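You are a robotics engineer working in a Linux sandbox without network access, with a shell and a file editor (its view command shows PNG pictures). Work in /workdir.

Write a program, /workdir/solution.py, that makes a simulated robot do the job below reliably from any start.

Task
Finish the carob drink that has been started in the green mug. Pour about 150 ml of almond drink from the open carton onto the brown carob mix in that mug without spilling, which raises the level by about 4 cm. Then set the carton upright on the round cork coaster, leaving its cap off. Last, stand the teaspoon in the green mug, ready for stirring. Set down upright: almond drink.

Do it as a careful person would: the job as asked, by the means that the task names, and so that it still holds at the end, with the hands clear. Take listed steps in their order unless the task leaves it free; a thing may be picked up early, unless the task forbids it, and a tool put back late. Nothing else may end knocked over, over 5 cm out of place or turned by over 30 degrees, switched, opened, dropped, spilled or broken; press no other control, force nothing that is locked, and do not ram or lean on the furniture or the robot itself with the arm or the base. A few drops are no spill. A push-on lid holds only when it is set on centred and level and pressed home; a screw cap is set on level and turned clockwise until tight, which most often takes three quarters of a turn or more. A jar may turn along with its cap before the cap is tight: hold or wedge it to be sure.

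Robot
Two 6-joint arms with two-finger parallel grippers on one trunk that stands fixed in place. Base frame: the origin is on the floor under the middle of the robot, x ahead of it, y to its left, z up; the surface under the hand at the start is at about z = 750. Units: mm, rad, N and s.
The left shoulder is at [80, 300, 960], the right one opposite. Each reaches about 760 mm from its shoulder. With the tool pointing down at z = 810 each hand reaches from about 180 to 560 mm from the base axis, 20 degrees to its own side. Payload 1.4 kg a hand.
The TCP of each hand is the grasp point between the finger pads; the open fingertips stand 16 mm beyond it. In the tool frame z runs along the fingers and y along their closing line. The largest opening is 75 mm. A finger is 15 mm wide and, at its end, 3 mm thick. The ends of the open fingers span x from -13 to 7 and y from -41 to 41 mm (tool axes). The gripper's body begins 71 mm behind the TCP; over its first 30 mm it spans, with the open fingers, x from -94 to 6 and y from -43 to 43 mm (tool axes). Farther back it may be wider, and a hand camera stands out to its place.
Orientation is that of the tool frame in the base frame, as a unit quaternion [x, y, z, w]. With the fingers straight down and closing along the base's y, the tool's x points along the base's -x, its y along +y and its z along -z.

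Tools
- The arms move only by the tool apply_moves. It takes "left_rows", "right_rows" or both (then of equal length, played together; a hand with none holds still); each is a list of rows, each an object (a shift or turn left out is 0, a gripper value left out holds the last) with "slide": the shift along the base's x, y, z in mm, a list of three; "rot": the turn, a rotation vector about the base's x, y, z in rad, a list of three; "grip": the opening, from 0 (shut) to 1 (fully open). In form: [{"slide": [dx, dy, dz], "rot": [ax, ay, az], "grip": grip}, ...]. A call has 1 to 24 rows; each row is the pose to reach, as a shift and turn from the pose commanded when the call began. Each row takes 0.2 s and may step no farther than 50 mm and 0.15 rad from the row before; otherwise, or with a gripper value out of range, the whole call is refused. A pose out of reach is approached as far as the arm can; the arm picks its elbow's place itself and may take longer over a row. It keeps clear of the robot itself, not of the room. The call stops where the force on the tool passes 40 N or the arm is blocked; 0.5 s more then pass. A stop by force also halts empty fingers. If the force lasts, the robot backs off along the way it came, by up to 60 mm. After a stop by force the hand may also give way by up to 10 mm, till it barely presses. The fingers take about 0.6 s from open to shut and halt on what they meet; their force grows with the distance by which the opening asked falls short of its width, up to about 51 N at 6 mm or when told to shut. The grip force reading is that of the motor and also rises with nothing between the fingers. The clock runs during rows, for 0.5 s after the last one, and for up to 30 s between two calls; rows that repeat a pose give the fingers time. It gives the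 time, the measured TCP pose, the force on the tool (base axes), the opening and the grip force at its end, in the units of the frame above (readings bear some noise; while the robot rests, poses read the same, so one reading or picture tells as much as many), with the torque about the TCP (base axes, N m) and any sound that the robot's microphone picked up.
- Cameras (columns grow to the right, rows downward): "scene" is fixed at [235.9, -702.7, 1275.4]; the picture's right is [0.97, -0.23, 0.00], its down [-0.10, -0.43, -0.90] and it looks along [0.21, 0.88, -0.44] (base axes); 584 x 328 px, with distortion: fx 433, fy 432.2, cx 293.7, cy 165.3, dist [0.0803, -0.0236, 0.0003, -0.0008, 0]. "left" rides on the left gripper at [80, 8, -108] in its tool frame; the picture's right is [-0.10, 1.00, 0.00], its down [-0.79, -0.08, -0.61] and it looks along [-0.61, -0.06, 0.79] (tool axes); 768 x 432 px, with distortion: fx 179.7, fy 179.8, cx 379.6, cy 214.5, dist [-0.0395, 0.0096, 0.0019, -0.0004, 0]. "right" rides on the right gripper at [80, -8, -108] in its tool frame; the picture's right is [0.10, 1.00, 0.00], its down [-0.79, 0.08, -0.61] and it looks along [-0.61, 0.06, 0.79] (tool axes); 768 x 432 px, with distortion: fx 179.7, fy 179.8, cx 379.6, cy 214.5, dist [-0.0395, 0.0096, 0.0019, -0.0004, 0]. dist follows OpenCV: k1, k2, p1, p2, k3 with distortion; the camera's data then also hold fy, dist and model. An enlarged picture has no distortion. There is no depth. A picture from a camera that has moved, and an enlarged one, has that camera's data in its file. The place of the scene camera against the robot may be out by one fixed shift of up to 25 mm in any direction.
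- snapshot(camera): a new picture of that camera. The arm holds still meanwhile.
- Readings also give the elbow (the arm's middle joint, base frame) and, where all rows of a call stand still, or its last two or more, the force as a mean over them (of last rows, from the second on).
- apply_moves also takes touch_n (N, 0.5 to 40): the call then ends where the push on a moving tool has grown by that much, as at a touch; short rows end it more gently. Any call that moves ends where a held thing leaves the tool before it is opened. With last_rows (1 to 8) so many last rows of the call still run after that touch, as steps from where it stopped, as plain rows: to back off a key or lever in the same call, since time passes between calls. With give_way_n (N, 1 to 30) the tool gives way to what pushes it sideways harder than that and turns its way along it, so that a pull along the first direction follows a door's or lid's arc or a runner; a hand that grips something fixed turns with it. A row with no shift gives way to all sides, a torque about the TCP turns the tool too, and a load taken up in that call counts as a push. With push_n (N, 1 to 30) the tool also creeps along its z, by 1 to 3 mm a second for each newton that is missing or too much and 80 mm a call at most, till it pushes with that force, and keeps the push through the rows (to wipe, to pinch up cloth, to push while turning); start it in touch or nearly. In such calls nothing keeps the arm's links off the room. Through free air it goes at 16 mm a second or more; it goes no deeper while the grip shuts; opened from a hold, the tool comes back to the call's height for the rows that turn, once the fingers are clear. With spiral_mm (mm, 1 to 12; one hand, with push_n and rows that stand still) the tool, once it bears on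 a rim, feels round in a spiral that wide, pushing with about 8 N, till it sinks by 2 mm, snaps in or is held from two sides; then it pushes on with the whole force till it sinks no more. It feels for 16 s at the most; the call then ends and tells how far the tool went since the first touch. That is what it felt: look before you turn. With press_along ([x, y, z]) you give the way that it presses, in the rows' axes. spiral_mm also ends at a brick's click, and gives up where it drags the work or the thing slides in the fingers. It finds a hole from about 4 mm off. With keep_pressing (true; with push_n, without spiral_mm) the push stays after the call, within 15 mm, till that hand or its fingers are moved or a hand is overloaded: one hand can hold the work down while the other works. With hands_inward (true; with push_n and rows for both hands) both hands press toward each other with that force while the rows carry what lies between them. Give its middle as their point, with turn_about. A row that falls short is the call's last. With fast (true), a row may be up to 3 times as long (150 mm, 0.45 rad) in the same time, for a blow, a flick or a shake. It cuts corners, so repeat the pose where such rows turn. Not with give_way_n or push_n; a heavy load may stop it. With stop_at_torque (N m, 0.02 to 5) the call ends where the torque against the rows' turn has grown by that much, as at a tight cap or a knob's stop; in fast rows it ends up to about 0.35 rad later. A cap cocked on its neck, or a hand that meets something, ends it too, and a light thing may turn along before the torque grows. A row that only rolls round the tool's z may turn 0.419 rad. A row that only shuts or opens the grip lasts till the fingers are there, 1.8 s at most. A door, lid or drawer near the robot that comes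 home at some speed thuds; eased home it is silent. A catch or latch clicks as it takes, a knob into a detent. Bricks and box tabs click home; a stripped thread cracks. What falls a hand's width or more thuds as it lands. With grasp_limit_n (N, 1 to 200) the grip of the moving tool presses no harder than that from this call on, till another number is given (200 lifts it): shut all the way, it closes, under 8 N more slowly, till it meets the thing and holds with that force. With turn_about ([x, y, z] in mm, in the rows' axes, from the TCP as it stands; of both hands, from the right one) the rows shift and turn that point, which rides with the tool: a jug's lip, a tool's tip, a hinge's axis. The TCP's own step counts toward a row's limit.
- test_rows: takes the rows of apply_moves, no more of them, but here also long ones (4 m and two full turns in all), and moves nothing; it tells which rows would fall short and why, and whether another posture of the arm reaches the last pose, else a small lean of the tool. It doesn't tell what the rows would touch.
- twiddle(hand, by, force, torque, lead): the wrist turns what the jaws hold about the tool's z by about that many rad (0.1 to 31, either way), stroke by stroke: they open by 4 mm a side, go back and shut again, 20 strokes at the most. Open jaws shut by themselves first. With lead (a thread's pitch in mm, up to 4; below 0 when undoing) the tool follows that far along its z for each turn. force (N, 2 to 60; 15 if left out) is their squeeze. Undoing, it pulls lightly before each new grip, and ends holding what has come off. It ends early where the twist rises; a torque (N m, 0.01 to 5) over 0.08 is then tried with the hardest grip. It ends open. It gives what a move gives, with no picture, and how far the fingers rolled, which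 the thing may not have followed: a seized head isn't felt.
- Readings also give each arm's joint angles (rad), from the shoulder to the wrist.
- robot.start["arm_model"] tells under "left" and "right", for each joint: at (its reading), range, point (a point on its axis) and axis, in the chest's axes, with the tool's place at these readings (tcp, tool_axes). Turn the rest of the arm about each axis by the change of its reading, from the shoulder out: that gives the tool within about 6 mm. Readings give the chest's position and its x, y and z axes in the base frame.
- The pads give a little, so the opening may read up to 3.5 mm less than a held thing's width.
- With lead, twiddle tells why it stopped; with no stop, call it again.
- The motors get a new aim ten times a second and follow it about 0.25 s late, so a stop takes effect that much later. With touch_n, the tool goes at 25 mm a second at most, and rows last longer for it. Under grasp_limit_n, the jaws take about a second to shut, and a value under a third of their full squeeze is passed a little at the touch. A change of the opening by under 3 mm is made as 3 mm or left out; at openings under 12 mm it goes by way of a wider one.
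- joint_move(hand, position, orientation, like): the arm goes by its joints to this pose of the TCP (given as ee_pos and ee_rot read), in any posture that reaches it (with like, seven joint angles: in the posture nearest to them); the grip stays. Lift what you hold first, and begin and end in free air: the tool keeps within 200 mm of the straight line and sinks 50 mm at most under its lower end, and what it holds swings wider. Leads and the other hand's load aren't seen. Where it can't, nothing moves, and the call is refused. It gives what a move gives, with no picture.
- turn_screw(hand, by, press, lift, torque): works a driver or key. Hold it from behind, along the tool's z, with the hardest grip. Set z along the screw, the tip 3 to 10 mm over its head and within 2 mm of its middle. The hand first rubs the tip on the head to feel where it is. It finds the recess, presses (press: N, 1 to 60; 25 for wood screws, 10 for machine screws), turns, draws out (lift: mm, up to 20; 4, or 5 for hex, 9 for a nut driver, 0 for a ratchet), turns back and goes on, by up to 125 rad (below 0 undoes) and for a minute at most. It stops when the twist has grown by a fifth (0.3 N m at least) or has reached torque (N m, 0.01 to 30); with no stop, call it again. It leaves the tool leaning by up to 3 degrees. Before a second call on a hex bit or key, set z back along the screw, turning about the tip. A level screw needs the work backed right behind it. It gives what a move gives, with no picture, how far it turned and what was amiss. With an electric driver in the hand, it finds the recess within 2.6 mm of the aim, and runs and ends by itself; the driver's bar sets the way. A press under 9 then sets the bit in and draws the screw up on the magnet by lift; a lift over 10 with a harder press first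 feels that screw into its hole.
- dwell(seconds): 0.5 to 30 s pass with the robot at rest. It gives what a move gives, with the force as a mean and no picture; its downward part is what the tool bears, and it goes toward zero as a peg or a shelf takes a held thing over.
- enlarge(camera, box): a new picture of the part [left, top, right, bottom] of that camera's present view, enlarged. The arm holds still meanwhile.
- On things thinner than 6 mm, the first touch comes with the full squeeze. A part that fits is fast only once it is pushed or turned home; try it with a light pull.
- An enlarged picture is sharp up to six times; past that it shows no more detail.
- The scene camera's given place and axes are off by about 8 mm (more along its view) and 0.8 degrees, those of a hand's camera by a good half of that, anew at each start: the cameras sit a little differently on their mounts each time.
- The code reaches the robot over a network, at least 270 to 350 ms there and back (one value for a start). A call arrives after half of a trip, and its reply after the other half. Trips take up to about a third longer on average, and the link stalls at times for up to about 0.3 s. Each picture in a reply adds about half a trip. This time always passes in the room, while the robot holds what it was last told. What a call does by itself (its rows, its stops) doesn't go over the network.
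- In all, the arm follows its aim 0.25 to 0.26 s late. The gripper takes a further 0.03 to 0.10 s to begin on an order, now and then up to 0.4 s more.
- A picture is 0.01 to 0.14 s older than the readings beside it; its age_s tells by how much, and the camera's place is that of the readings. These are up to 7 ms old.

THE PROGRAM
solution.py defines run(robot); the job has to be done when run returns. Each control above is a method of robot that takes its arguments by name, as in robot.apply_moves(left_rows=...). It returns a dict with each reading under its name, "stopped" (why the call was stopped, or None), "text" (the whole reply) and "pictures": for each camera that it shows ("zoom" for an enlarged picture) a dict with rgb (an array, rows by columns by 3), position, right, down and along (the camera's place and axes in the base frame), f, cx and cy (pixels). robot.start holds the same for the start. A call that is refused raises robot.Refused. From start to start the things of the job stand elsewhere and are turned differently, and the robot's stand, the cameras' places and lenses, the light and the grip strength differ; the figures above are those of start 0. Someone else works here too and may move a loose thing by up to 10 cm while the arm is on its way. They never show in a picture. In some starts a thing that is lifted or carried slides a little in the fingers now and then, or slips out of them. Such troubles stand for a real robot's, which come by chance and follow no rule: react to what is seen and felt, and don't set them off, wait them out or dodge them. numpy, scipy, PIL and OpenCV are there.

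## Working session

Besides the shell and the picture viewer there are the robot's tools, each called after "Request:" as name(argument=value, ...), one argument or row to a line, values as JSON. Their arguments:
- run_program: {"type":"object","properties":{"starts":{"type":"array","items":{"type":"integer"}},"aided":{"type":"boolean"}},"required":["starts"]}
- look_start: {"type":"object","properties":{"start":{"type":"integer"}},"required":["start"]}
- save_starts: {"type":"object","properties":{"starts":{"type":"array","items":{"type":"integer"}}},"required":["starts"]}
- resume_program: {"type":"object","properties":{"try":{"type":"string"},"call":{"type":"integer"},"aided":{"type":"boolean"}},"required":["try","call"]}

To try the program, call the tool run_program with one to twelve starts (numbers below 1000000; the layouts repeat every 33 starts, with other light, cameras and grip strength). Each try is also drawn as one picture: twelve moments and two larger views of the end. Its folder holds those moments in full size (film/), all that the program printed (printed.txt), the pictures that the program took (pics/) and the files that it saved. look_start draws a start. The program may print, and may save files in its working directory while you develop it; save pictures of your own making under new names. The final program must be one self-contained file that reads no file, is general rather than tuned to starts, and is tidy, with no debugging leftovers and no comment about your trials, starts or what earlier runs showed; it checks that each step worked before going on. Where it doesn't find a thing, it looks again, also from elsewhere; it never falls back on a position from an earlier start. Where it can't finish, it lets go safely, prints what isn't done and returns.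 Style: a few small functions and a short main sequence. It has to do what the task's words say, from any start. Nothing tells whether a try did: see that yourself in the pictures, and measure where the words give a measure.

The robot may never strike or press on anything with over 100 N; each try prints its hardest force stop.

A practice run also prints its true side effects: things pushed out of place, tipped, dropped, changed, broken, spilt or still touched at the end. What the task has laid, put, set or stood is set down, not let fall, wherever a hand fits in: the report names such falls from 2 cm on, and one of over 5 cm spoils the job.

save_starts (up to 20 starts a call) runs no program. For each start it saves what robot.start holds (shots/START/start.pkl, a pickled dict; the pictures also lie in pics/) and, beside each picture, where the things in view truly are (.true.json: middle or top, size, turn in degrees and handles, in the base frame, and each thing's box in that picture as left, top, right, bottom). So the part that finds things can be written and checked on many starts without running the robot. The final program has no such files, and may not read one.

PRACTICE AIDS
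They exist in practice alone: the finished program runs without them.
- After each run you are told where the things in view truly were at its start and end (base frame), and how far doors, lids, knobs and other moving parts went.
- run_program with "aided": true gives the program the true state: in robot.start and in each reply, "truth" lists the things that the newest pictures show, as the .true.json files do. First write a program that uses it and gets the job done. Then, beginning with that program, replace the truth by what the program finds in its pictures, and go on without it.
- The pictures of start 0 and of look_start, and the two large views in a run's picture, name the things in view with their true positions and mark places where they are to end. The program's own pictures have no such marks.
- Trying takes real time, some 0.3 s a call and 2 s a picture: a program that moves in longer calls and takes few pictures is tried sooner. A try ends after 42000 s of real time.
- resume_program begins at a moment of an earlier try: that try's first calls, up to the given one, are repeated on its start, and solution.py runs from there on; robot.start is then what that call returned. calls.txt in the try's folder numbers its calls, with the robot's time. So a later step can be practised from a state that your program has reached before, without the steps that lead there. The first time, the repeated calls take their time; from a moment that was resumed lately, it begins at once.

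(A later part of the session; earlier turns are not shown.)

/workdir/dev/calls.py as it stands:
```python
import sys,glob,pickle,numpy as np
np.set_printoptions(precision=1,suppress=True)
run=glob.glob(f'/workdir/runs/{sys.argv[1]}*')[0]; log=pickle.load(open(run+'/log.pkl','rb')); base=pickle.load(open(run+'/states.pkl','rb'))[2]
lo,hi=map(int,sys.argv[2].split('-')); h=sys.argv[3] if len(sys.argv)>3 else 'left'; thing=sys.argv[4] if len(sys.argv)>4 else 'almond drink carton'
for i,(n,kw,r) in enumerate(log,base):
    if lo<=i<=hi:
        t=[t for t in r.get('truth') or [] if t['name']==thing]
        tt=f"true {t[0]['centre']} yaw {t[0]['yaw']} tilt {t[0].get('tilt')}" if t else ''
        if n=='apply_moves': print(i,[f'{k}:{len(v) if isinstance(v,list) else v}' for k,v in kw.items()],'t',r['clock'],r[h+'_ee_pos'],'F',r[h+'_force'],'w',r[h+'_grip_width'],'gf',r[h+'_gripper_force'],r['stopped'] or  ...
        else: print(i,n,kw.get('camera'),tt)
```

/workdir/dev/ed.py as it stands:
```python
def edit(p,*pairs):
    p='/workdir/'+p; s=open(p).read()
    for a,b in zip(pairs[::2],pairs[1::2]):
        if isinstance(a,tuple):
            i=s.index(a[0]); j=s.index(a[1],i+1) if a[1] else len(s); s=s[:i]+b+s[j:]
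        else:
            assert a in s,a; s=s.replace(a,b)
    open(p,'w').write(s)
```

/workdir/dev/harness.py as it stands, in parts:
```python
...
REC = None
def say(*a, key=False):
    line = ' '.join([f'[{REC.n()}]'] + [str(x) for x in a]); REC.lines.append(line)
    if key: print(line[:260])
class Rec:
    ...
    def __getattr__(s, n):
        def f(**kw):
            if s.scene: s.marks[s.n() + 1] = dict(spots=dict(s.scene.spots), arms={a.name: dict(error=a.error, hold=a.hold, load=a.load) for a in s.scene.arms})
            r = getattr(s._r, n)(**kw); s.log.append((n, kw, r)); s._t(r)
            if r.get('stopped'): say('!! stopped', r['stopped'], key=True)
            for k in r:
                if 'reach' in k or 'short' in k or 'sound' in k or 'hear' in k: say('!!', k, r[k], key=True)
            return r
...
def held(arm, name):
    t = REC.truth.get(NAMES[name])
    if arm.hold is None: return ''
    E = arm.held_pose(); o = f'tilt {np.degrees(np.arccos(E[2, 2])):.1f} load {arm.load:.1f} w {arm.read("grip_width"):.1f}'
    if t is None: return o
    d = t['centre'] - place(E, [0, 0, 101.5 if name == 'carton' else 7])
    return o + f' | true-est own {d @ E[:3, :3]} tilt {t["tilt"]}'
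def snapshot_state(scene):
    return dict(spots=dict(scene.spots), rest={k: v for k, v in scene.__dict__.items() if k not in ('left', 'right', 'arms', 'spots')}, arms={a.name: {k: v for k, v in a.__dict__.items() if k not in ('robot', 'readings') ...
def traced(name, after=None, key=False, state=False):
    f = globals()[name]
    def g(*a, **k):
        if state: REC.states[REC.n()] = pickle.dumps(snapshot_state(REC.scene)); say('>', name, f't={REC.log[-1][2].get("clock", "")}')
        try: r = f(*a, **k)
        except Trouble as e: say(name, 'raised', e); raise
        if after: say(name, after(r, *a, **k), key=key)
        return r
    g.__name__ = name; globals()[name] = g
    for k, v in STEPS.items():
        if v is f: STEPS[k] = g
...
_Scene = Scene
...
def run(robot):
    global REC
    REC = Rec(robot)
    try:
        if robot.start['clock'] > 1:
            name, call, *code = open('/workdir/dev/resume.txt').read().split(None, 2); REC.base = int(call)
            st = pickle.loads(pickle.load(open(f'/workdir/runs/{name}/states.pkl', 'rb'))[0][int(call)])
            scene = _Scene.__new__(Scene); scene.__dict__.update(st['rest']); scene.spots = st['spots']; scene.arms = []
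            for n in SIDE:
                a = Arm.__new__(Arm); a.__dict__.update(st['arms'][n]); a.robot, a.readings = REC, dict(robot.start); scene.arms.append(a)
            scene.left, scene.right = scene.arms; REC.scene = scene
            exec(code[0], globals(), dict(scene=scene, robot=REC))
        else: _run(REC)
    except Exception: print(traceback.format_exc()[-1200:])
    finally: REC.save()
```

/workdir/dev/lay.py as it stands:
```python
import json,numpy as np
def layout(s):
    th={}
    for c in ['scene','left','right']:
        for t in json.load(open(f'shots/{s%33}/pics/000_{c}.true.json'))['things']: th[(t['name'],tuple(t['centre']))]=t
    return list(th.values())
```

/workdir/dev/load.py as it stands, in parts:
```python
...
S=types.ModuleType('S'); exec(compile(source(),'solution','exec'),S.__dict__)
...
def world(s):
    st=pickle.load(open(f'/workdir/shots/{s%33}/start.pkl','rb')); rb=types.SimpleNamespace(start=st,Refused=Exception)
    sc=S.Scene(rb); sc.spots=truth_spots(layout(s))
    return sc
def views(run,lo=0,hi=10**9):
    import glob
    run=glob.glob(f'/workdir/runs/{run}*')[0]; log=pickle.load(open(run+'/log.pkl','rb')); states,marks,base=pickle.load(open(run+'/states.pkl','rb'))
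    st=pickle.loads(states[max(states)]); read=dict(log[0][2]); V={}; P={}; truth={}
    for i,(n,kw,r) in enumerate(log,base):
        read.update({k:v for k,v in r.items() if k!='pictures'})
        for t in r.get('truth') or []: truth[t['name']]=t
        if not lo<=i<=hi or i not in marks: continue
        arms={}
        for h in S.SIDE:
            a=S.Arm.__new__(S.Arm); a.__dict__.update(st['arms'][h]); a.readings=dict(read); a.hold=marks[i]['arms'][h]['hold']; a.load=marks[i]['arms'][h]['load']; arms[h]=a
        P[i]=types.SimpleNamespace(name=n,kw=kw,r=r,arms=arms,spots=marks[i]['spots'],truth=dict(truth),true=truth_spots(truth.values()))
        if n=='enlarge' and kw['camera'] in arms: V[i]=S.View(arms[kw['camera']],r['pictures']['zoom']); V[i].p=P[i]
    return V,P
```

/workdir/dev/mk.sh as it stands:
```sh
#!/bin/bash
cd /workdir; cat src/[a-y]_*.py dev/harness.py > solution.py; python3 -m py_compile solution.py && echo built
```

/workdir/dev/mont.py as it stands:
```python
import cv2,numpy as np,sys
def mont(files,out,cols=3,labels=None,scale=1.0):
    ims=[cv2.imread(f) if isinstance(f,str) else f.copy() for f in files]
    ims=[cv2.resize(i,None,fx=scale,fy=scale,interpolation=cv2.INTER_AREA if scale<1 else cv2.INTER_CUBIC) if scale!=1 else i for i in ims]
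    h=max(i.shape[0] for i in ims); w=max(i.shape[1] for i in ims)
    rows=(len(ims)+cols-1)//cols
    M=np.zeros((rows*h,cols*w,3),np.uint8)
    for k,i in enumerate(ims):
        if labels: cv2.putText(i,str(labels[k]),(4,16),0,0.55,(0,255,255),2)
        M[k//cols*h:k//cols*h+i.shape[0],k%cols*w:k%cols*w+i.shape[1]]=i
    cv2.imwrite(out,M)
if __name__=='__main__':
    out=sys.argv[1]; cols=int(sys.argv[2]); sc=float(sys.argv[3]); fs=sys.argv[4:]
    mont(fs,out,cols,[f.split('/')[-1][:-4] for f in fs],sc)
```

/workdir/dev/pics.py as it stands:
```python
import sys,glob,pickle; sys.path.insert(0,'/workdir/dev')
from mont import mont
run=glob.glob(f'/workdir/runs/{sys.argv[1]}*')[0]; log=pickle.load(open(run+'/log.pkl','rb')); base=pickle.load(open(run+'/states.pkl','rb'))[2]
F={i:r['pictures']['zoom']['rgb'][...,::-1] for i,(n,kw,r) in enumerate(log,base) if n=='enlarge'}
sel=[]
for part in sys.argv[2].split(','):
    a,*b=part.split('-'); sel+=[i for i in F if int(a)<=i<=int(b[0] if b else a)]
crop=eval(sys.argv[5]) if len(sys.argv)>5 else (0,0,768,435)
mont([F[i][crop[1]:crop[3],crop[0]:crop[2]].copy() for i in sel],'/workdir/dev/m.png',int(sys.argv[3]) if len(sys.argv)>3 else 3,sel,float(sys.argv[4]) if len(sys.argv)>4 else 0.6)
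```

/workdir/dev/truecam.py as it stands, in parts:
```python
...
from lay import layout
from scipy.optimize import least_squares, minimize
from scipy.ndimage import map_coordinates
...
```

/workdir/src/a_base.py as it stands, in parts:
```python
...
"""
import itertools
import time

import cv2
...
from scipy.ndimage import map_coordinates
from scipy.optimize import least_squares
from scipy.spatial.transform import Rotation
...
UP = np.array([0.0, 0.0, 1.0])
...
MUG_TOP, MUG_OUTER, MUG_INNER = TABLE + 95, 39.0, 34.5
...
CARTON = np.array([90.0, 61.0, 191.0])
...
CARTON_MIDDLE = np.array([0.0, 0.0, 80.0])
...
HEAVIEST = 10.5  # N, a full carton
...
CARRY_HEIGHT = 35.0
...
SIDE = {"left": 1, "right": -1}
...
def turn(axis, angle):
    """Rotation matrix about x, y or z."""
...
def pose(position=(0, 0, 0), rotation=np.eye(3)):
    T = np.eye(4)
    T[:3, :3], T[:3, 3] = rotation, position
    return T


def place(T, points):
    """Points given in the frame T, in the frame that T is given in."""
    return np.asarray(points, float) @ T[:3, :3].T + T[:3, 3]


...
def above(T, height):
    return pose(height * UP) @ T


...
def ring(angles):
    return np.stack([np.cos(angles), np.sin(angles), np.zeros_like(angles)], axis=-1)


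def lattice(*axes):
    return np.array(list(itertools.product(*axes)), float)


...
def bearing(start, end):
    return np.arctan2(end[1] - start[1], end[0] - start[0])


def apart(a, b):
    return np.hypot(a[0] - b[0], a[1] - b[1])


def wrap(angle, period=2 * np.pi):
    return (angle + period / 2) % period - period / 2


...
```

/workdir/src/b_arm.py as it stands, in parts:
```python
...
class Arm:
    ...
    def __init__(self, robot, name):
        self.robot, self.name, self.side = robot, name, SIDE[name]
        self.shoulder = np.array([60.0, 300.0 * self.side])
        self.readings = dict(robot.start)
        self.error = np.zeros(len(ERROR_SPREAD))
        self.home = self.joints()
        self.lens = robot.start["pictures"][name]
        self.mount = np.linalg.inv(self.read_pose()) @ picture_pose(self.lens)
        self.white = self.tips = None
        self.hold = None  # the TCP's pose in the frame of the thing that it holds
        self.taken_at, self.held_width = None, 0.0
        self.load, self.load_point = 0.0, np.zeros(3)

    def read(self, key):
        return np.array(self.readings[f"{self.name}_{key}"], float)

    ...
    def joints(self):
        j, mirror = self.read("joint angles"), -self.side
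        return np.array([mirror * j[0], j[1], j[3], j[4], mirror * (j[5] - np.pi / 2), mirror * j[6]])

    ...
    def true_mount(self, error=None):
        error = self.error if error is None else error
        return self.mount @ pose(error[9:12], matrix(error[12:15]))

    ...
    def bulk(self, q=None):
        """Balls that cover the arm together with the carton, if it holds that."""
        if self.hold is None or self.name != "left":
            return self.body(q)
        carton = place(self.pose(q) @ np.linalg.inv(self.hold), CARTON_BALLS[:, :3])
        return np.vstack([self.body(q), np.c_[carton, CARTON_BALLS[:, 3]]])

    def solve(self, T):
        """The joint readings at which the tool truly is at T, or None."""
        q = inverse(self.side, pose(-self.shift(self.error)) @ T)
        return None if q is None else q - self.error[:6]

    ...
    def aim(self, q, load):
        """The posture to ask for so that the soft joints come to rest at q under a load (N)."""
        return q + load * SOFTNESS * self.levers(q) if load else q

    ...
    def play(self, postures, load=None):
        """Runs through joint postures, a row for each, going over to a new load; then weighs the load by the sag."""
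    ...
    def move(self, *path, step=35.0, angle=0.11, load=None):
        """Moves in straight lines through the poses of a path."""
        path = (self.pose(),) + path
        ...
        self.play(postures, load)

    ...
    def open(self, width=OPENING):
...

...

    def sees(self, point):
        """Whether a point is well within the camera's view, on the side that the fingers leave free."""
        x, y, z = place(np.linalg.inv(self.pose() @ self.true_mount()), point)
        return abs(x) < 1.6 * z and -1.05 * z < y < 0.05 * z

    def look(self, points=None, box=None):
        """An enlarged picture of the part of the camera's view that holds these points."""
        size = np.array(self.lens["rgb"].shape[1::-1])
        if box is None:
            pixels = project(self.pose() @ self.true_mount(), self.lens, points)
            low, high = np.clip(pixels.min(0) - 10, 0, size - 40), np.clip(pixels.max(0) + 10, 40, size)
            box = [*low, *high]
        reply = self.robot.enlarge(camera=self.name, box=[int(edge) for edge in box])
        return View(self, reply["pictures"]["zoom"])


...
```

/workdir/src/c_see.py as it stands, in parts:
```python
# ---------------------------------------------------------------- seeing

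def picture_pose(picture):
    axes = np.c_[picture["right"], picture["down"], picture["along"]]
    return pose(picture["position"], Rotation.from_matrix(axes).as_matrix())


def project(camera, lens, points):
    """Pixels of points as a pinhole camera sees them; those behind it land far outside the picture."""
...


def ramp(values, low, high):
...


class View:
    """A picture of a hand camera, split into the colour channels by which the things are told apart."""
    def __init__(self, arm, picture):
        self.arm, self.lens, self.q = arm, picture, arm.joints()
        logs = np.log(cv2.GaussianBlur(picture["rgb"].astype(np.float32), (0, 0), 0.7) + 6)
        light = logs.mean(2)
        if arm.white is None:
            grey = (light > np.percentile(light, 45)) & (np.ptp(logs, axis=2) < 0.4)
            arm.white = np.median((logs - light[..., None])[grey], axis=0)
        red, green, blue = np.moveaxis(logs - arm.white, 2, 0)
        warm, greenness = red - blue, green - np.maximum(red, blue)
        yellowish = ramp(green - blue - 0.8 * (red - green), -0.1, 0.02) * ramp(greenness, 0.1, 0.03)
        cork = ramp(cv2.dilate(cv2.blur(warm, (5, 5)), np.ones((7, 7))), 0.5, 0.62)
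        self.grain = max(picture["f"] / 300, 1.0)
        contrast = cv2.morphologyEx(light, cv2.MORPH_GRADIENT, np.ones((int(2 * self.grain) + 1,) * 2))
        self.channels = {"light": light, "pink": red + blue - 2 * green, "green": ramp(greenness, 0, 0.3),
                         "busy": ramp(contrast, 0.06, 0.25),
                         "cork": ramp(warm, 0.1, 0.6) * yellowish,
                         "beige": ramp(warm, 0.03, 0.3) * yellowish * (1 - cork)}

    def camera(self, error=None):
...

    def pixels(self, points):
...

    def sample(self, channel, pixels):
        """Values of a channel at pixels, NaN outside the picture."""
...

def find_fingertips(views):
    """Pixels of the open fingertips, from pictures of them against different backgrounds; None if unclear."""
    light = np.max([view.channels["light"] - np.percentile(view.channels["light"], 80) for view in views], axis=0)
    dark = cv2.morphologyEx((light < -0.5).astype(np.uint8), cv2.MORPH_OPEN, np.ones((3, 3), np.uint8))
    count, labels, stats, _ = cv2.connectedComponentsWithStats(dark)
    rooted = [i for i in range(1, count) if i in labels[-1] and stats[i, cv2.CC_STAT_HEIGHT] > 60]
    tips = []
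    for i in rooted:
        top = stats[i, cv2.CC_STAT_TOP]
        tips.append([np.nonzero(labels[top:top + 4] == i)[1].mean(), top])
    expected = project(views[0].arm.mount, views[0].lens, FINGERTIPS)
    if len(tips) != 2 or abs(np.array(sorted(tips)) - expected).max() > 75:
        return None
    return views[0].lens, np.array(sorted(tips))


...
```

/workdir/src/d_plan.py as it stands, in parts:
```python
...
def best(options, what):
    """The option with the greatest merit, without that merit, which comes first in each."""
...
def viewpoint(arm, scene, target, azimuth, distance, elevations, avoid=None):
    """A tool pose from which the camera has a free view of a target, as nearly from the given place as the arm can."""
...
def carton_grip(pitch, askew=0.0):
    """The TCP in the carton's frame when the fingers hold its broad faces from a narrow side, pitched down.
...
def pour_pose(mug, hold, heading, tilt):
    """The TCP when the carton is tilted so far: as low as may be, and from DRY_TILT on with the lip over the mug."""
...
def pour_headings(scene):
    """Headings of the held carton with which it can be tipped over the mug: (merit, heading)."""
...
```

View /workdir/dev/m.png

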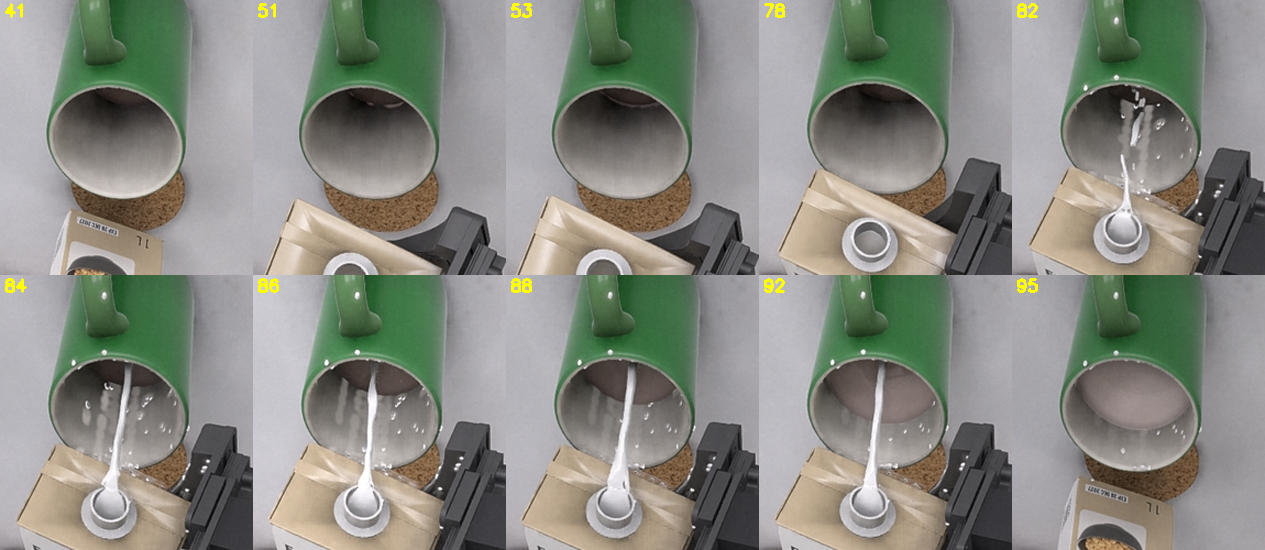

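```bash
cd /workdir; cat > dev/t.py <<'E'
import sys,time; sys.path.insert(0,'/workdir/dev')
from load import *
np.set_printoptions(precision=2,suppress=True,linewidth=200)
DEG=S.DEG
for el,dist in (((53,49,57),330),((58,55,52),300),((58,55),270),((60,57),250)):
  out=[]
  for s in range(0,33,2):
    sc=world(s); left,right=sc.arms; left.hold=S.carton_grip(20*DEG); left.load=8; left.load_point=S.place(np.linalg.inv(left.hold),S.CARTON_MIDDLE); del sc.spots['carton']; mug=sc.spots['mug']
    heading,=S.best(S.pour_headings(sc),'')
    poses=[S.pour_pose(mug,left.hold,heading,t) for t in np.linspace(0,S.LAST_TILT,6)]
    swept=np.vstack([left.bulk(left.aim(left.solve(T),l)) for T in poses for l in (0,8)])
    tg=np.r_[mug[:2],825]
    try:
        T=S.viewpoint(right,sc,tg,heading-S.POUR_SIDE,dist,el,swept); eye=(T@right.mount)[:3,3]
        out.append(f"{np.degrees(np.arctan2(eye[2]-825,S.apart(eye,mug))):.0f}/{np.linalg.norm(eye-tg):.0f}/{np.degrees(S.wrap(S.bearing(mug,eye)-heading+S.POUR_SIDE)):.0f}")
    except S.Trouble: out.append('X')
  print(el,dist,' '.join(out))
E
python3 dev/t.py
```

```text
(53, 49, 57) 330 49/330/0 49/390/0 49/330/0 49/330/0 53/390/0 53/390/0 49/330/0 49/390/0 49/330/0 49/330/0 49/330/0 53/390/0 53/390/0 49/330/0 53/390/0 53/390/0 53/390/0
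(58, 55, 52) 300 55/360/0 52/360/0 58/360/-0 58/360/0 55/360/0 55/360/0 58/360/0 52/360/0 58/360/-0 58/360/0 58/360/0 58/360/0 52/360/0 55/360/0 58/360/0 55/360/0 55/360/0
(58, 55) 270 58/400/0 58/400/0 55/400/-0 58/400/0 55/400/0 58/400/-0 58/400/0 58/400/0 55/400/-0 58/400/0 58/400/0 58/400/0 58/400/0 58/400/0 55/400/0 58/400/0 58/400/0
(60, 57) 250 60/380/0 57/380/0 57/380/-0 60/380/0 57/380/0 60/380/0 60/380/0 60/380/0 57/380/-0 60/380/0 57/380/0 60/380/0 60/380/0 60/380/0 57/380/0 60/380/0 60/380/0
```

```bash
cd /workdir; python3 dev/pics.py 014_start0 "110,131-150" 4 0.42; cp dev/m.png dev/m0.png; python3 dev/pics.py 014_start4 "100,128-150" 4 0.42; python3 -c "
import cv2,numpy as np
a,b=cv2.imread('dev/m0.png'),cv2.imread('dev/m.png'); w=max(a.shape[1],b.shape[1])
cv2.imwrite('dev/m.png',np.vstack([np.pad(i,((0,0),(0,w-i.shape[1]),(0,0))) for i in (a,b)]))"
```

```text
(no output)
```

View /workdir/dev/m.png

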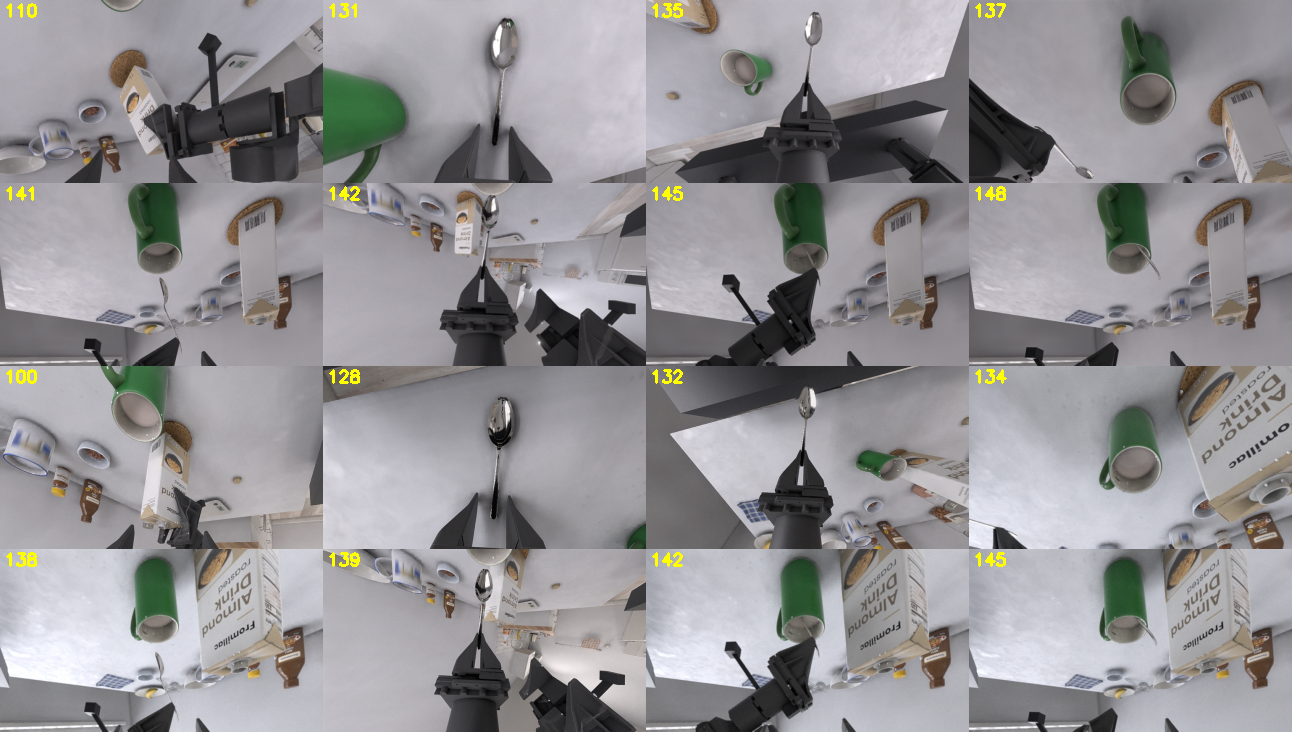

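```bash
cd /workdir; python3 - <<'E'
import sys; sys.path.insert(0,'dev')
from ed import edit
edit('dev/harness.py',
"""            if s.scene: s.marks[s.n() + 1] = dict(spots=dict(s.scene.spots), arms={a.name: dict(error=a.error, hold=a.hold, load=a.load) for a in s.scene.arms})
""","""            if s.scene: s.marks[s.n() + 1] = snapshot_state(s.scene)
""",
("def snapshot_state","def traced"),
"""def snapshot_state(scene):
    return dict(spots=dict(scene.spots), rest={k: v for k, v in scene.__dict__.items() if k not in ('left', 'right', 'arms', 'spots')}, arms={a.name: {k: v for k, v in a.__dict__.items() if k not in ('robot', 'readings') and not isinstance(v, View)} for a in scene.arms})
""",
"""        if state: REC.states[REC.n()] = pickle.dumps(snapshot_state(REC.scene)); say(""","""        if state: say(""",
("            st = pickle.loads(pickle.load(","            scene = _Scene.__new__"),
"""            states, marks, _ = pickle.load(open(f'/workdir/runs/{name}/states.pkl', 'rb')); st = marks[int(call) + 1]
            if states:
                old = pickle.loads(states[max(k for k in states if k <= int(call))]); old['spots'] = st['spots']
                for n in SIDE: old['arms'][n].update(st['arms'][n])
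                st = old
""")
edit('dev/load.py',"    st=pickle.loads(states[max(states)]); read","    st=pickle.loads(states[max(states)]) if states else marks[max(marks)]; read",
"a.hold=marks[i]['arms'][h]['hold']; a.load=marks[i]['arms'][h]['load']; arms[h]=a","a.__dict__.update({k:v for k,v in marks[i]['arms'][h].items() if v is not None or k!='white'}); arms[h]=a")
E
cat > dev/resume.txt <<'E'
014_start11 47
arm = scene.left; arm.held_width = 58; arm.load_point = place(np.linalg.inv(arm.hold), CARTON_MIDDLE)
def peek():
    arm.look(box=[0, 0, 768, 432]); say(held(arm, 'carton'), arm.read('gripper_force'), key=True)
globals().update(arm=arm); peek(); T = arm.pose()
arm.play([arm.joints()] * 3 + [arm.solve(above(T, height)) for height in (8, 20)], load=0.8 * HEAVIEST); peek()
arm.move(above(T, CARRY_HEIGHT), step=15); peek()
robot.dwell(seconds=2); peek()
arm.move(above(T, CARRY_HEIGHT + 10), step=15); peek()
E
sh dev/mk.sh
```

```text
built
```

Request:
resume_program(
  try="014_start11",
  call=47,
  aided=true,
)

```text
start 11: the program ran to its end; ended at 111 s after 9 calls; force stops 0; side effects: almond carton is still touched; picture: runs/015_start11/film.png
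truly, at the start (base frame, mm): almond drink carton middle [558.0, 241.0, 851.0], turned -98.0 degrees; mug middle [491.0, 73.0, 797.0], turned 74.0 degrees; coaster middle [623.0, 84.0, 753.0], turned 1.0 degrees; teaspoon middle [332.0, -94.0, 757.0], turned -164.0 degrees; lid middle [400.0, 370.0, 755.0], turned -90.0 degrees; kitchen scale tare button middle [522.0, 491.0, 769.0], slid to -0.0 (shut 0.0, open 2.0); lid middle [719.0, 325.0, 849.0], turned -75.0 degrees; napkin middle [611.0, -526.0, 752.0], its own corners [[539.0, -441.0, 751.0], [536.0, -453.0, 752.0], [544.0, -450.0, 753.0], [546.0, -449.0, 755.0]], 27% lying open; carob jar middle [719.0, 325.0, 801.0], turned -75.0 degrees; small dish middle [719.0, -295.0, 763.0], turned -90.0 degrees; kitchen scale middle [605.0, 550.0, 759.0], turned -87.0 degrees; small dish middle [759.0, 90.0, 763.0], turned -90.0 degrees
truly, at the end (base frame, mm): almond drink carton middle [572.0, 250.0, 852.0], turned -145.0 degrees; mug middle [491.0, 73.0, 797.0], turned 74.0 degrees; coaster middle [623.0, 84.0, 753.0], turned 1.0 degrees; teaspoon middle [332.0, -94.0, 757.0], turned -164.0 degrees; lid middle [719.0, 325.0, 849.0], turned -75.0 degrees; carob jar middle [719.0, 325.0, 801.0], turned -75.0 degrees; lid middle [400.0, 370.0, 755.0], turned -90.0 degrees; kitchen scale tare button middle [522.0, 491.0, 769.0], slid to -0.0 (shut 0.0, open 2.0); small dish middle [759.0, 90.0, 763.0], turned -90.0 degrees; kitchen scale middle [605.0, 550.0, 759.0], turned -87.0 degrees; syrup bottle flip lid middle [959.0, 170.0, 921.0], turned to -0.0 degrees (shut 0.0, open 150.0); painted mug middle [834.0, -48.0, 801.0], turned -90.0 degrees; syrup bottle middle [959.0, 170.0, 833.0], turned -96.0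 degrees; lid middle [934.0, 480.0, 859.0], turned -82.0 degrees; lid middle [964.0, 65.0, 844.0], turned -80.0 degrees
truly, parts that move: kitchen scale tare button slides from 0 (shut) to 2 (open) mm: -0 at the start, -0 to -0 on the way, -0 at the end; syrup bottle flip lid turns from 0 (shut) to 150 (open) degrees: -0 at the start, -0 to -0 on the way, -0 at the end
[48] tilt 0.0 load 8.4 w 58.6 | true-est own [ 0. -0. -1.] tilt 0 23.6
[50] tilt 1.6 load 11.1 w 58.6 | true-est own [-0. -1. -2.] tilt 1 23.6
[52] tilt 7.0 load 15.4 w 58.6 | true-est own [-0. -0. -4.] tilt 6 23.2
[54] tilt 7.0 load 15.4 w 58.6 | true-est own [-1. -0. -3.] tilt 6 23.2
[56] tilt 5.7 load 11.6 w 59.5 | true-est own [ -7.   8. -72.] tilt 0 19.2
```

```bash
cd /workdir; python3 dev/calls.py 015_start11 47-56; python3 dev/pics.py 015_start11 "48,52,54,56" 2 0.85
```

```text
47 start None true [569.0, 256.0, 852.0] yaw -145.0 tilt 0
48 enlarge left true [569.0, 256.0, 852.0] yaw -145.0 tilt 0
49 ['left_rows:5'] t 102.4 [557.0, 248.2, 866.6] F [1.4, -0.5, -5.6] w 58.6 gf 23.6  true [565.0, 255.0, 852.0] yaw -146.0 tilt 1
50 enlarge left true [565.0, 255.0, 852.0] yaw -146.0 tilt 1
51 ['left_rows:3'] t 104.4 [542.0, 252.7, 871.2] F [0.3, 1.4, -10.2] w 58.6 gf 23.2  true [548.0, 260.0, 854.0] yaw -147.0 tilt 6
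52 enlarge left true [548.0, 260.0, 854.0] yaw -147.0 tilt 6
53 dwell None true [548.0, 260.0, 855.0] yaw -147.0 tilt 6
54 enlarge left true [548.0, 260.0, 855.0] yaw -147.0 tilt 6
55 ['left_rows:3'] t 110.3 [566.2, 243.9, 935.8] F [5.7, -0.5, -7.1] w 59.5 gf 19.2  true [572.0, 250.0, 852.0] yaw -145.0 tilt 0
56 enlarge left true [572.0, 250.0, 852.0] yaw -145.0 tilt 0
```

View /workdir/dev/m.png

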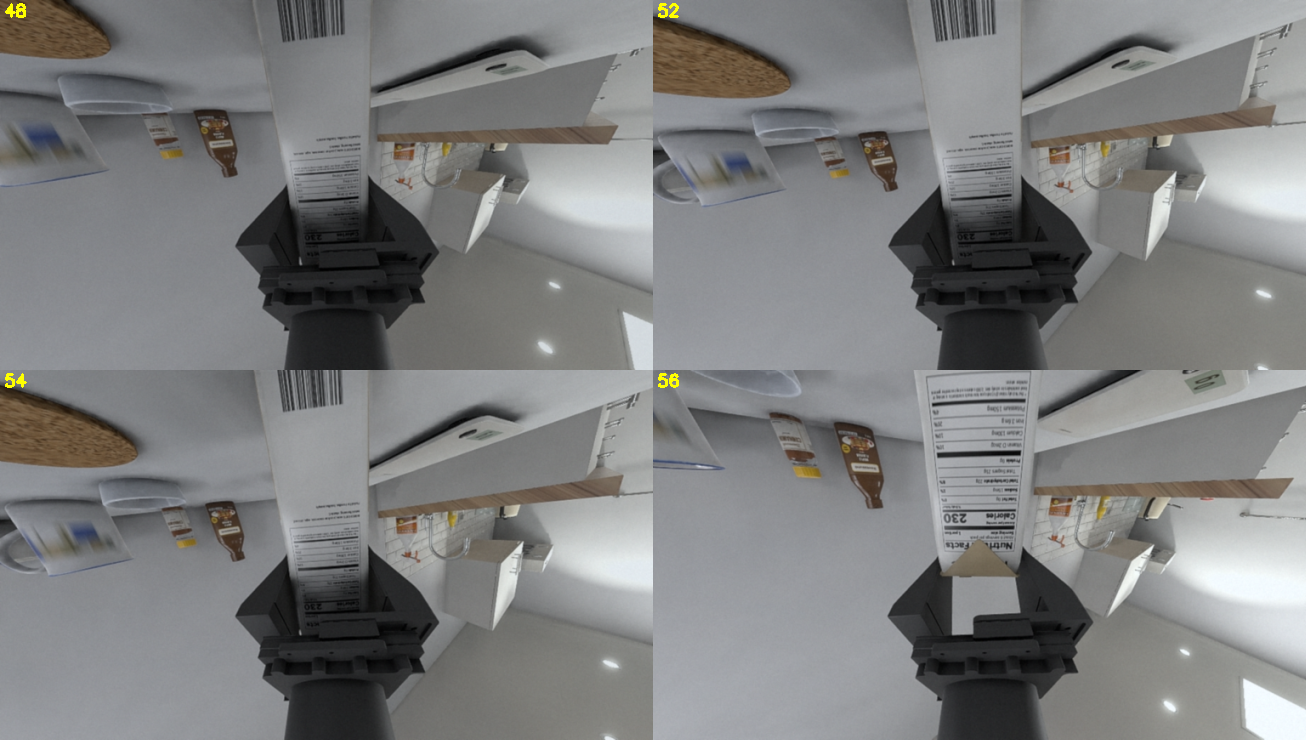

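```bash
cd /workdir; grep grasp_spoon runs/013_*/trace.txt; python3 - <<'E'
import sys; sys.path.insert(0,'dev')
from ed import edit
edit('src/a_base.py',"import itertools\nimport time\n","import contextlib\nimport itertools\nimport time\n",
"from scipy.optimize import least_squares","from scipy.optimize import least_squares, minimize")
edit('src/b_arm.py',("    def sees(","    def look("),"",
"""        self.taken_at, self.held_width = None, 0.0
""","""        self.taken_at, self.held_width = None, 0.0
""")
edit('src/c_see.py',
'''                         "busy": ramp(contrast, 0.06, 0.25),
''','''                         "busy": ramp(contrast, 0.06, 0.25),
                         "print": cv2.GaussianBlur(light, (0, 0), 2) - cv2.blur(light, (31, 31)),
''',
'''def find_fingertips(''','''def carton_print(view, hold):
    """The print on the near face of the carton if that sits in the fingers at hold; NaN where it is out of view."""
    return view.sample("print", project(hold @ view.arm.true_mount(), view.lens, CARTON_FACE))


def slid(hold, slide):
    """A hold after the carton has slid away from the hand, down (both mm) and round the pads (degrees)."""
    return pose([-slide[0], 0, slide[1]]) @ hold @ pose(rotation=turn("y", slide[2] * DEG))


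def carton_slide(view, hold, known):
    """How far the carton has slid since it sat at hold, where its print showed as known; None if that is unclear."""
    def mismatch(slide):
        seen = carton_print(view, slid(hold, slide))
        both = ~np.isnan(seen + known)
        return -np.corrcoef(seen[both], known[both])[0, 1] if both.sum() > 300 else 1.0

    first = min(lattice([0], np.arange(-4, 76, 2), np.arange(-12, 13, 4)), key=mismatch)
    fit = minimize(mismatch, first, method="Nelder-Mead", tol=0.05, options={"initial_simplex": first + np.eye(4, 3)})
    return fit.x if fit.fun < -0.5 else None


def newcomer(empty, view, mug):
    """The points of the largest thin thing that has come into view over the mug, taken as straight above its middle."""
    change = view.channels["light"] - empty.channels["light"]
    change = np.uint8(np.clip(128 + 100 * change, 0, 255))
    view.channels["change"] = ramp(cv2.absdiff(change, cv2.medianBlur(change, 31)), 0, 100)
    aside, height = np.meshgrid(np.arange(-70, 71), np.arange(-30, 71))
    across = ring(bearing(mug, view.camera()[:2, 3]) + np.pi / 2)
    points = np.r_[mug[:2], MUG_TOP] + aside[..., None] * across + height[..., None] * UP
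    changed = view.sample("change", view.pixels(points)) > 0.12
    labels = cv2.connectedComponents(cv2.dilate(np.uint8(changed), np.ones((5, 5))))[1]
    return points[changed & (labels == np.bincount(labels[changed], minlength=1).argmax())]


def find_fingertips(''',
'''# ---------------------------------------------------------------- seeing

''','''# ---------------------------------------------------------------- seeing

CARTON_FACE = lattice([-CARTON[0] / 2], np.arange(-25, 26, 2), np.arange(10, 186, 1.5))


''')
E
cat > dev/t.py <<'E'
import sys,time,cv2; sys.path.insert(0,'/workdir/dev')
from load import *
from mont import mont
np.set_printoptions(precision=1,suppress=True,linewidth=200)
V,P=views('015_start11'); hold=P[48].arms['left'].hold
def cropped(v):
    pic=dict(v.lens); x0,y0,x1,y1=290,0,490,262; k=432/(y1-y0)
    pic['rgb']=cv2.resize(pic['rgb'][y0:y1,x0:x1],None,fx=k,fy=k,interpolation=cv2.INTER_CUBIC); pic['f']*=k; pic['cx']=(pic['cx']-x0+.5)*k-.5; pic['cy']=(pic['cy']-y0+.5)*k-.5
    return S.View(v.arm,pic)
known=S.carton_print(cropped(V[48]),hold)
for i in (50,52,54,56):
    v=cropped(V[i]); t=time.time(); s=S.carton_slide(v,hold,known); print(i,s,round(time.time()-t,2))
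ims=[]
for run,(a,b,c) in (('014_start0',(141,145,148)),('014_start4',(138,142,145)),('014_start3',(159,163,166))):
    V,P=views(run,a,c); mug=V[a].p.spots['mug']
    pts=S.newcomer(V[c],V[a],mug); print(run,len(pts),(pts-np.r_[mug[:2],S.MUG_TOP]).min(0),(pts-np.r_[mug[:2],S.MUG_TOP]).max(0))
    im=np.uint8(255*np.clip(V[a].channels['change']*3,0,1)); im=cv2.cvtColor(im,cv2.COLOR_GRAY2BGR); im2=V[a].lens['rgb'][...,::-1].copy()
    for p in V[a].pixels(pts).astype(int): im2[p[1],p[0]]=(0,0,255)
    ims+=[im[:,200:570],im2[:,200:570]]
mont(ims,'/workdir/dev/m.png',6,None,0.6)
E
python3 dev/t.py
```

```text
runs/013_start27/trace.txt:[54] grasp_spoon True z [   0.    0. -100.] w 1.8
runs/013_start27/trace.txt:[77] grasp_spoon True z [   0.    0. -100.] w 5.4
runs/013_start27/trace.txt:[102] grasp_spoon True z [ 34.  -0. -94.] w 6.8
runs/013_start4/trace.txt:[49] grasp_spoon False z [ 34.  -0. -94.] w 0.0
runs/013_start4/trace.txt:[64] grasp_spoon True z [ 34.  -0. -94.] w 7.0
runs/013_start4/trace.txt:[83] grasp_spoon True z [ 17.  -0. -98.] w 8.2
50 [-2.4  6.7 -6.6] 0.21
52 [-0.2  0.4  2.3] 0.16
54 [-0.2  0.4  2.3] 0.16
56 None 0.16
014_start0 738 [-24.1 -25.4 -28. ] [35.8 37.7 43. ]
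014_start4 678 [-25.3 -22.7 -28. ] [40.2 36.1 36. ]
014_start3 877 [-29.4 -20.8 -29. ] [43.3 30.6 31. ]
```

View /workdir/dev/m.png

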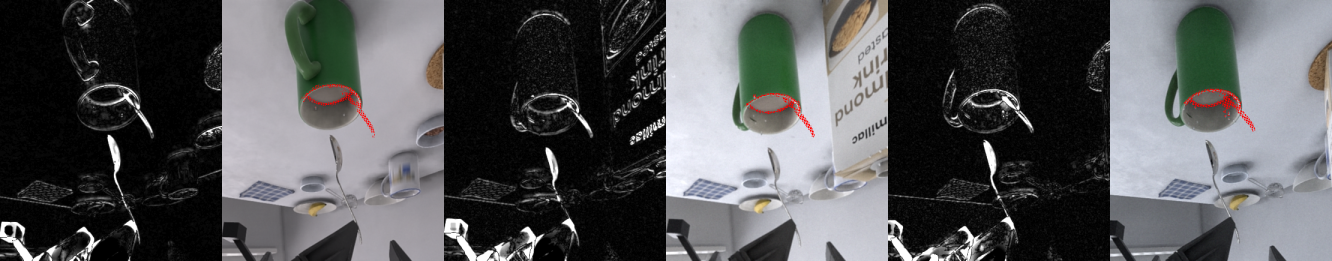

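```bash
cd /workdir; cat > dev/t.py <<'E'
import sys,time,cv2; sys.path.insert(0,'/workdir/dev')
from load import *
from mont import mont
from scipy.optimize import minimize, least_squares
np.set_printoptions(precision=1,suppress=True,linewidth=200)
V,P=views('015_start11'); hold=P[48].arms['left'].hold
def cropped(v):
    pic=dict(v.lens); x0,y0,x1,y1=290,0,490,262; k=432/(y1-y0)
    pic['rgb']=cv2.resize(pic['rgb'][y0:y1,x0:x1],None,fx=k,fy=k,interpolation=cv2.INTER_CUBIC); pic['f']*=k; pic['cx']=(pic['cx']-x0+.5)*k-.5; pic['cy']=(pic['cy']-y0+.5)*k-.5
    return S.View(v.arm,pic)
C={i:cropped(v) for i,v in V.items()}
def face(v,h): return np.nan_to_num(v.sample('light',S.project(h@v.arm.true_mount(),v.lens,S.lattice([-45],np.arange(-36,36,.5),np.arange(0,195,.5))))).reshape(144,-1)
ims=[np.uint8(np.clip(np.exp(face(C[i],h))*1.3,0,255)) for i,h in ((48,hold),(50,hold),(52,hold),(56,S.slid(hold,[-7,72,0])),(56,S.slid(hold,[0,72,6])),(56,S.slid(hold,[0,72,-6])))]
mont([cv2.cvtColor(i,cv2.COLOR_GRAY2BGR) for i in ims],'/workdir/dev/m.png',2,None,1.5)
def sift(first,view,hold):
    (old,a),(new,b)=(cv2.SIFT_create(contrastThreshold=0.02).detectAndCompute(np.uint8(np.clip(128+150*(v.channels['light']-cv2.blur(v.channels['light'],(41,41))),0,255)),None) for v in (first,view))
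    pairs=np.array([old[m.queryIdx].pt+new[m.trainIdx].pt for m,n in cv2.BFMatcher().knnMatch(a,b,2) if m.distance<0.75*n.distance])
    cam=hold@first.arm.true_mount(); L=first.lens
    rays=np.c_[(pairs[:,:2]-[L['cx'],L['cy']])/L['f'],np.ones(len(pairs))]@cam[:3,:3].T
    pts=cam[:3,3]+rays*((-45-cam[0,3])/rays[:,:1]); on=abs(pts[:,1])<26
    res=lambda s:(S.project(S.slid(hold,s)@first.arm.true_mount(),view.lens,pts[on])-pairs[on,2:]).ravel()
    f=min((least_squares(res,[0,d,0],loss='cauchy') for d in (0,20,40,60)),key=lambda f:f.cost)
    return f.x,on.sum(),(abs(res(f.x)).reshape(-1,2).max(1)<3).sum()
for i in (50,52,56):
    t=time.time(); print(i,sift(C[48],C[i],hold),round(time.time()-t,2))
E
python3 dev/t.py
```

```text
50 (array([-0. ,  0.3,  1.4]), np.int64(162), np.int64(137)) 0.2
52 (array([-0.1,  0.5,  2.1]), np.int64(175), np.int64(146)) 0.18
56 (array([-29.4,  50.8,  14.8]), np.int64(16), np.int64(2)) 0.14
```

View /workdir/dev/m.png

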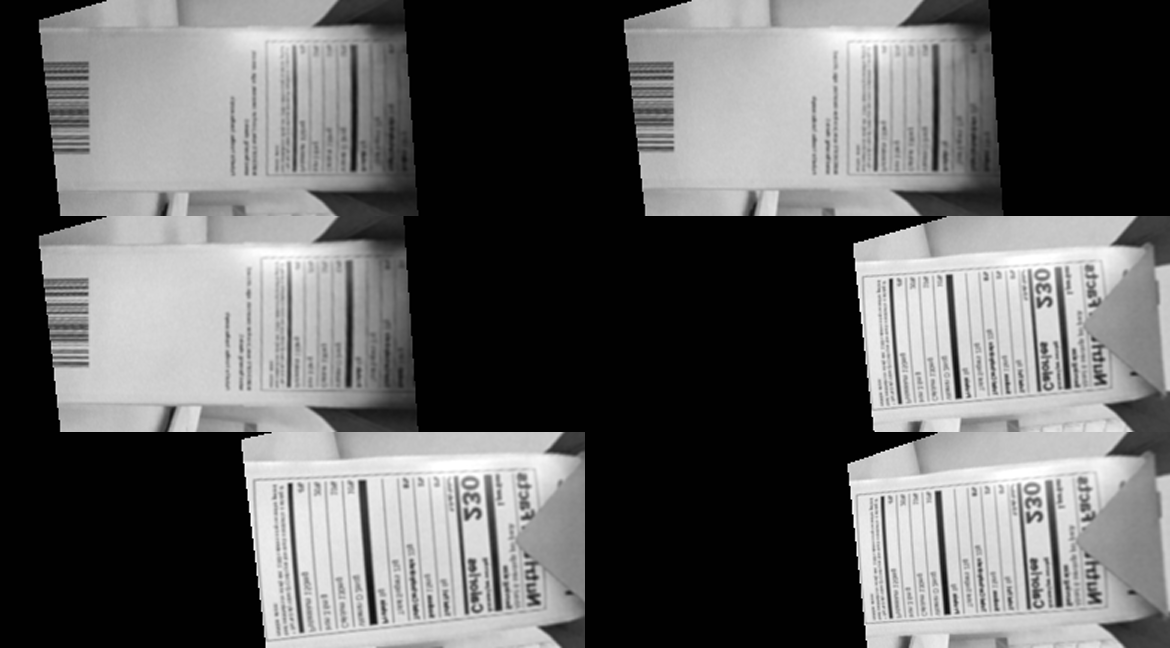

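```bash
cd /workdir; python3 - <<'E'
import sys; sys.path.insert(0,'dev')
from ed import edit
edit('src/a_base.py',"from scipy.optimize import least_squares, minimize","from scipy.optimize import least_squares")
edit('src/c_see.py',
'''                         "print": cv2.GaussianBlur(light, (0, 0), 2) - cv2.blur(light, (31, 31)),
''','',
'''CARTON_FACE = lattice([-CARTON[0] / 2], np.arange(-25, 26, 2), np.arange(10, 186, 1.5))


''','',
("def carton_print(","def find_fingertips("),
'''def matching_pixels(*views):
    """Rows of two pixels, one in each view, that show the same detail."""
    details = (view.channels["light"] - cv2.blur(view.channels["light"], (41, 41)) for view in views)
    sift = cv2.SIFT_create(contrastThreshold=0.02)
    (old, olds), (new, news) = (sift.detectAndCompute(np.uint8(255 * ramp(d, -0.85, 0.85)), None) for d in details)
    pairs = cv2.BFMatcher().knnMatch(olds, news, 2) if min(len(old), len(new)) > 1 else []
    return np.reshape([old[a.queryIdx].pt + new[a.trainIdx].pt for a, b in pairs if a.distance < 0.75 * b.distance], (-1, 4))


def slid_hold(first, view, hold):
    """The hold on the carton by the print on its near face, given the hold at a first view; None if too little matches."""
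    def after(slide):
        return pose([slide[0], 0, slide[1]]) @ hold @ pose(rotation=turn("y", slide[2] * DEG))

    mount, pixels = view.arm.true_mount(), matching_pixels(first, view)
    camera, lens = hold @ mount, first.lens
    rays = np.c_[pixels[:, :2] - [lens["cx"], lens["cy"]], np.full(len(pixels), lens["f"])] @ camera[:3, :3].T
    points = camera[:3, 3] - rays / rays[:, :1] * (camera[0, 3] + CARTON[0] / 2)
    on_face = abs(points[:, 1]) < 26
    if on_face.sum() < 12:
        return None
    fit = least_squares(lambda slide: (project(after(slide) @ mount, view.lens, points) - pixels[:, 2:])[on_face].ravel(),
                        np.zeros(3), loss="cauchy", f_scale=2)
    return after(fit.x) if np.sum(abs(fit.fun).reshape(-1, 2).max(1) < 3) >= 12 else None


def newcomer(empty, view, mug):
    """The points of the largest thin thing that has come into view over the mug, taken as upright over its middle."""
    before, near = empty.channels["light"], np.ones((5, 5))
    shade = cv2.medianBlur(np.uint8(255 * ramp(view.channels["light"] - before, -1, 1)), 31) / np.float32(127.5) - 1
    after = view.channels["light"] - shade
    view.channels["change"] = np.maximum(after - cv2.dilate(before, near), cv2.erode(before, near) - after)
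    aside, height = np.meshgrid(np.arange(-70, 71), np.arange(-30, 71))
    across = ring(bearing(mug, view.camera()[:2, 3]) + np.pi / 2)
    points = np.r_[mug[:2], MUG_TOP] + aside[..., None] * across + height[..., None] * UP
    changed = view.sample("change", view.pixels(points)) > 0.07
    labels = cv2.connectedComponents(cv2.dilate(np.uint8(changed), near))[1]
    return points[changed & (labels == np.bincount(labels[changed], minlength=1).argmax())]


''')
E
cat > dev/t.py <<'E'
import sys,time,cv2; sys.path.insert(0,'/workdir/dev')
from load import *
from mont import mont
np.set_printoptions(precision=1,suppress=True,linewidth=200)
ims=[]
for run,(a,b,c) in (('014_start0',(141,145,148)),('014_start4',(138,142,145)),('014_start3',(159,163,166))):
    V,P=views(run,a,c); mug=V[a].p.spots['mug']
    for e,v in ((c,a),(a,c)):
        pts=S.newcomer(V[e],V[v],mug); print(run,len(pts),(pts-np.r_[mug[:2],S.MUG_TOP]).min(0),(pts-np.r_[mug[:2],S.MUG_TOP]).max(0))
        im=np.uint8(255*np.clip(V[v].channels['change']/0.14,0,1)); im=cv2.cvtColor(im,cv2.COLOR_GRAY2BGR)
        for p in V[v].pixels(pts).astype(int): im[p[1],p[0]]=(0,0,255)
        ims+=[im[:350,250:520]]
mont(ims,'/workdir/dev/m.png',6,None,0.8)
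E
python3 dev/t.py
```

```text
014_start0 354 [-2.8 -2.9 34. ] [ 6.2  6.5 70. ]
014_start0 287 [  9.6  10.2 -20. ] [35.8 37.7 43. ]
014_start4 276 [-6.7 -6.  43. ] [ 3.7  3.3 70. ]
014_start4 264 [ 11.9  10.7 -22. ] [40.1 36.1 34. ]
014_start3 368 [-9.8 -6.9 35. ] [ 1.6  1.2 70. ]
014_start3 366 [  7.3   5.2 -25. ] [43.3 30.6 31. ]
```

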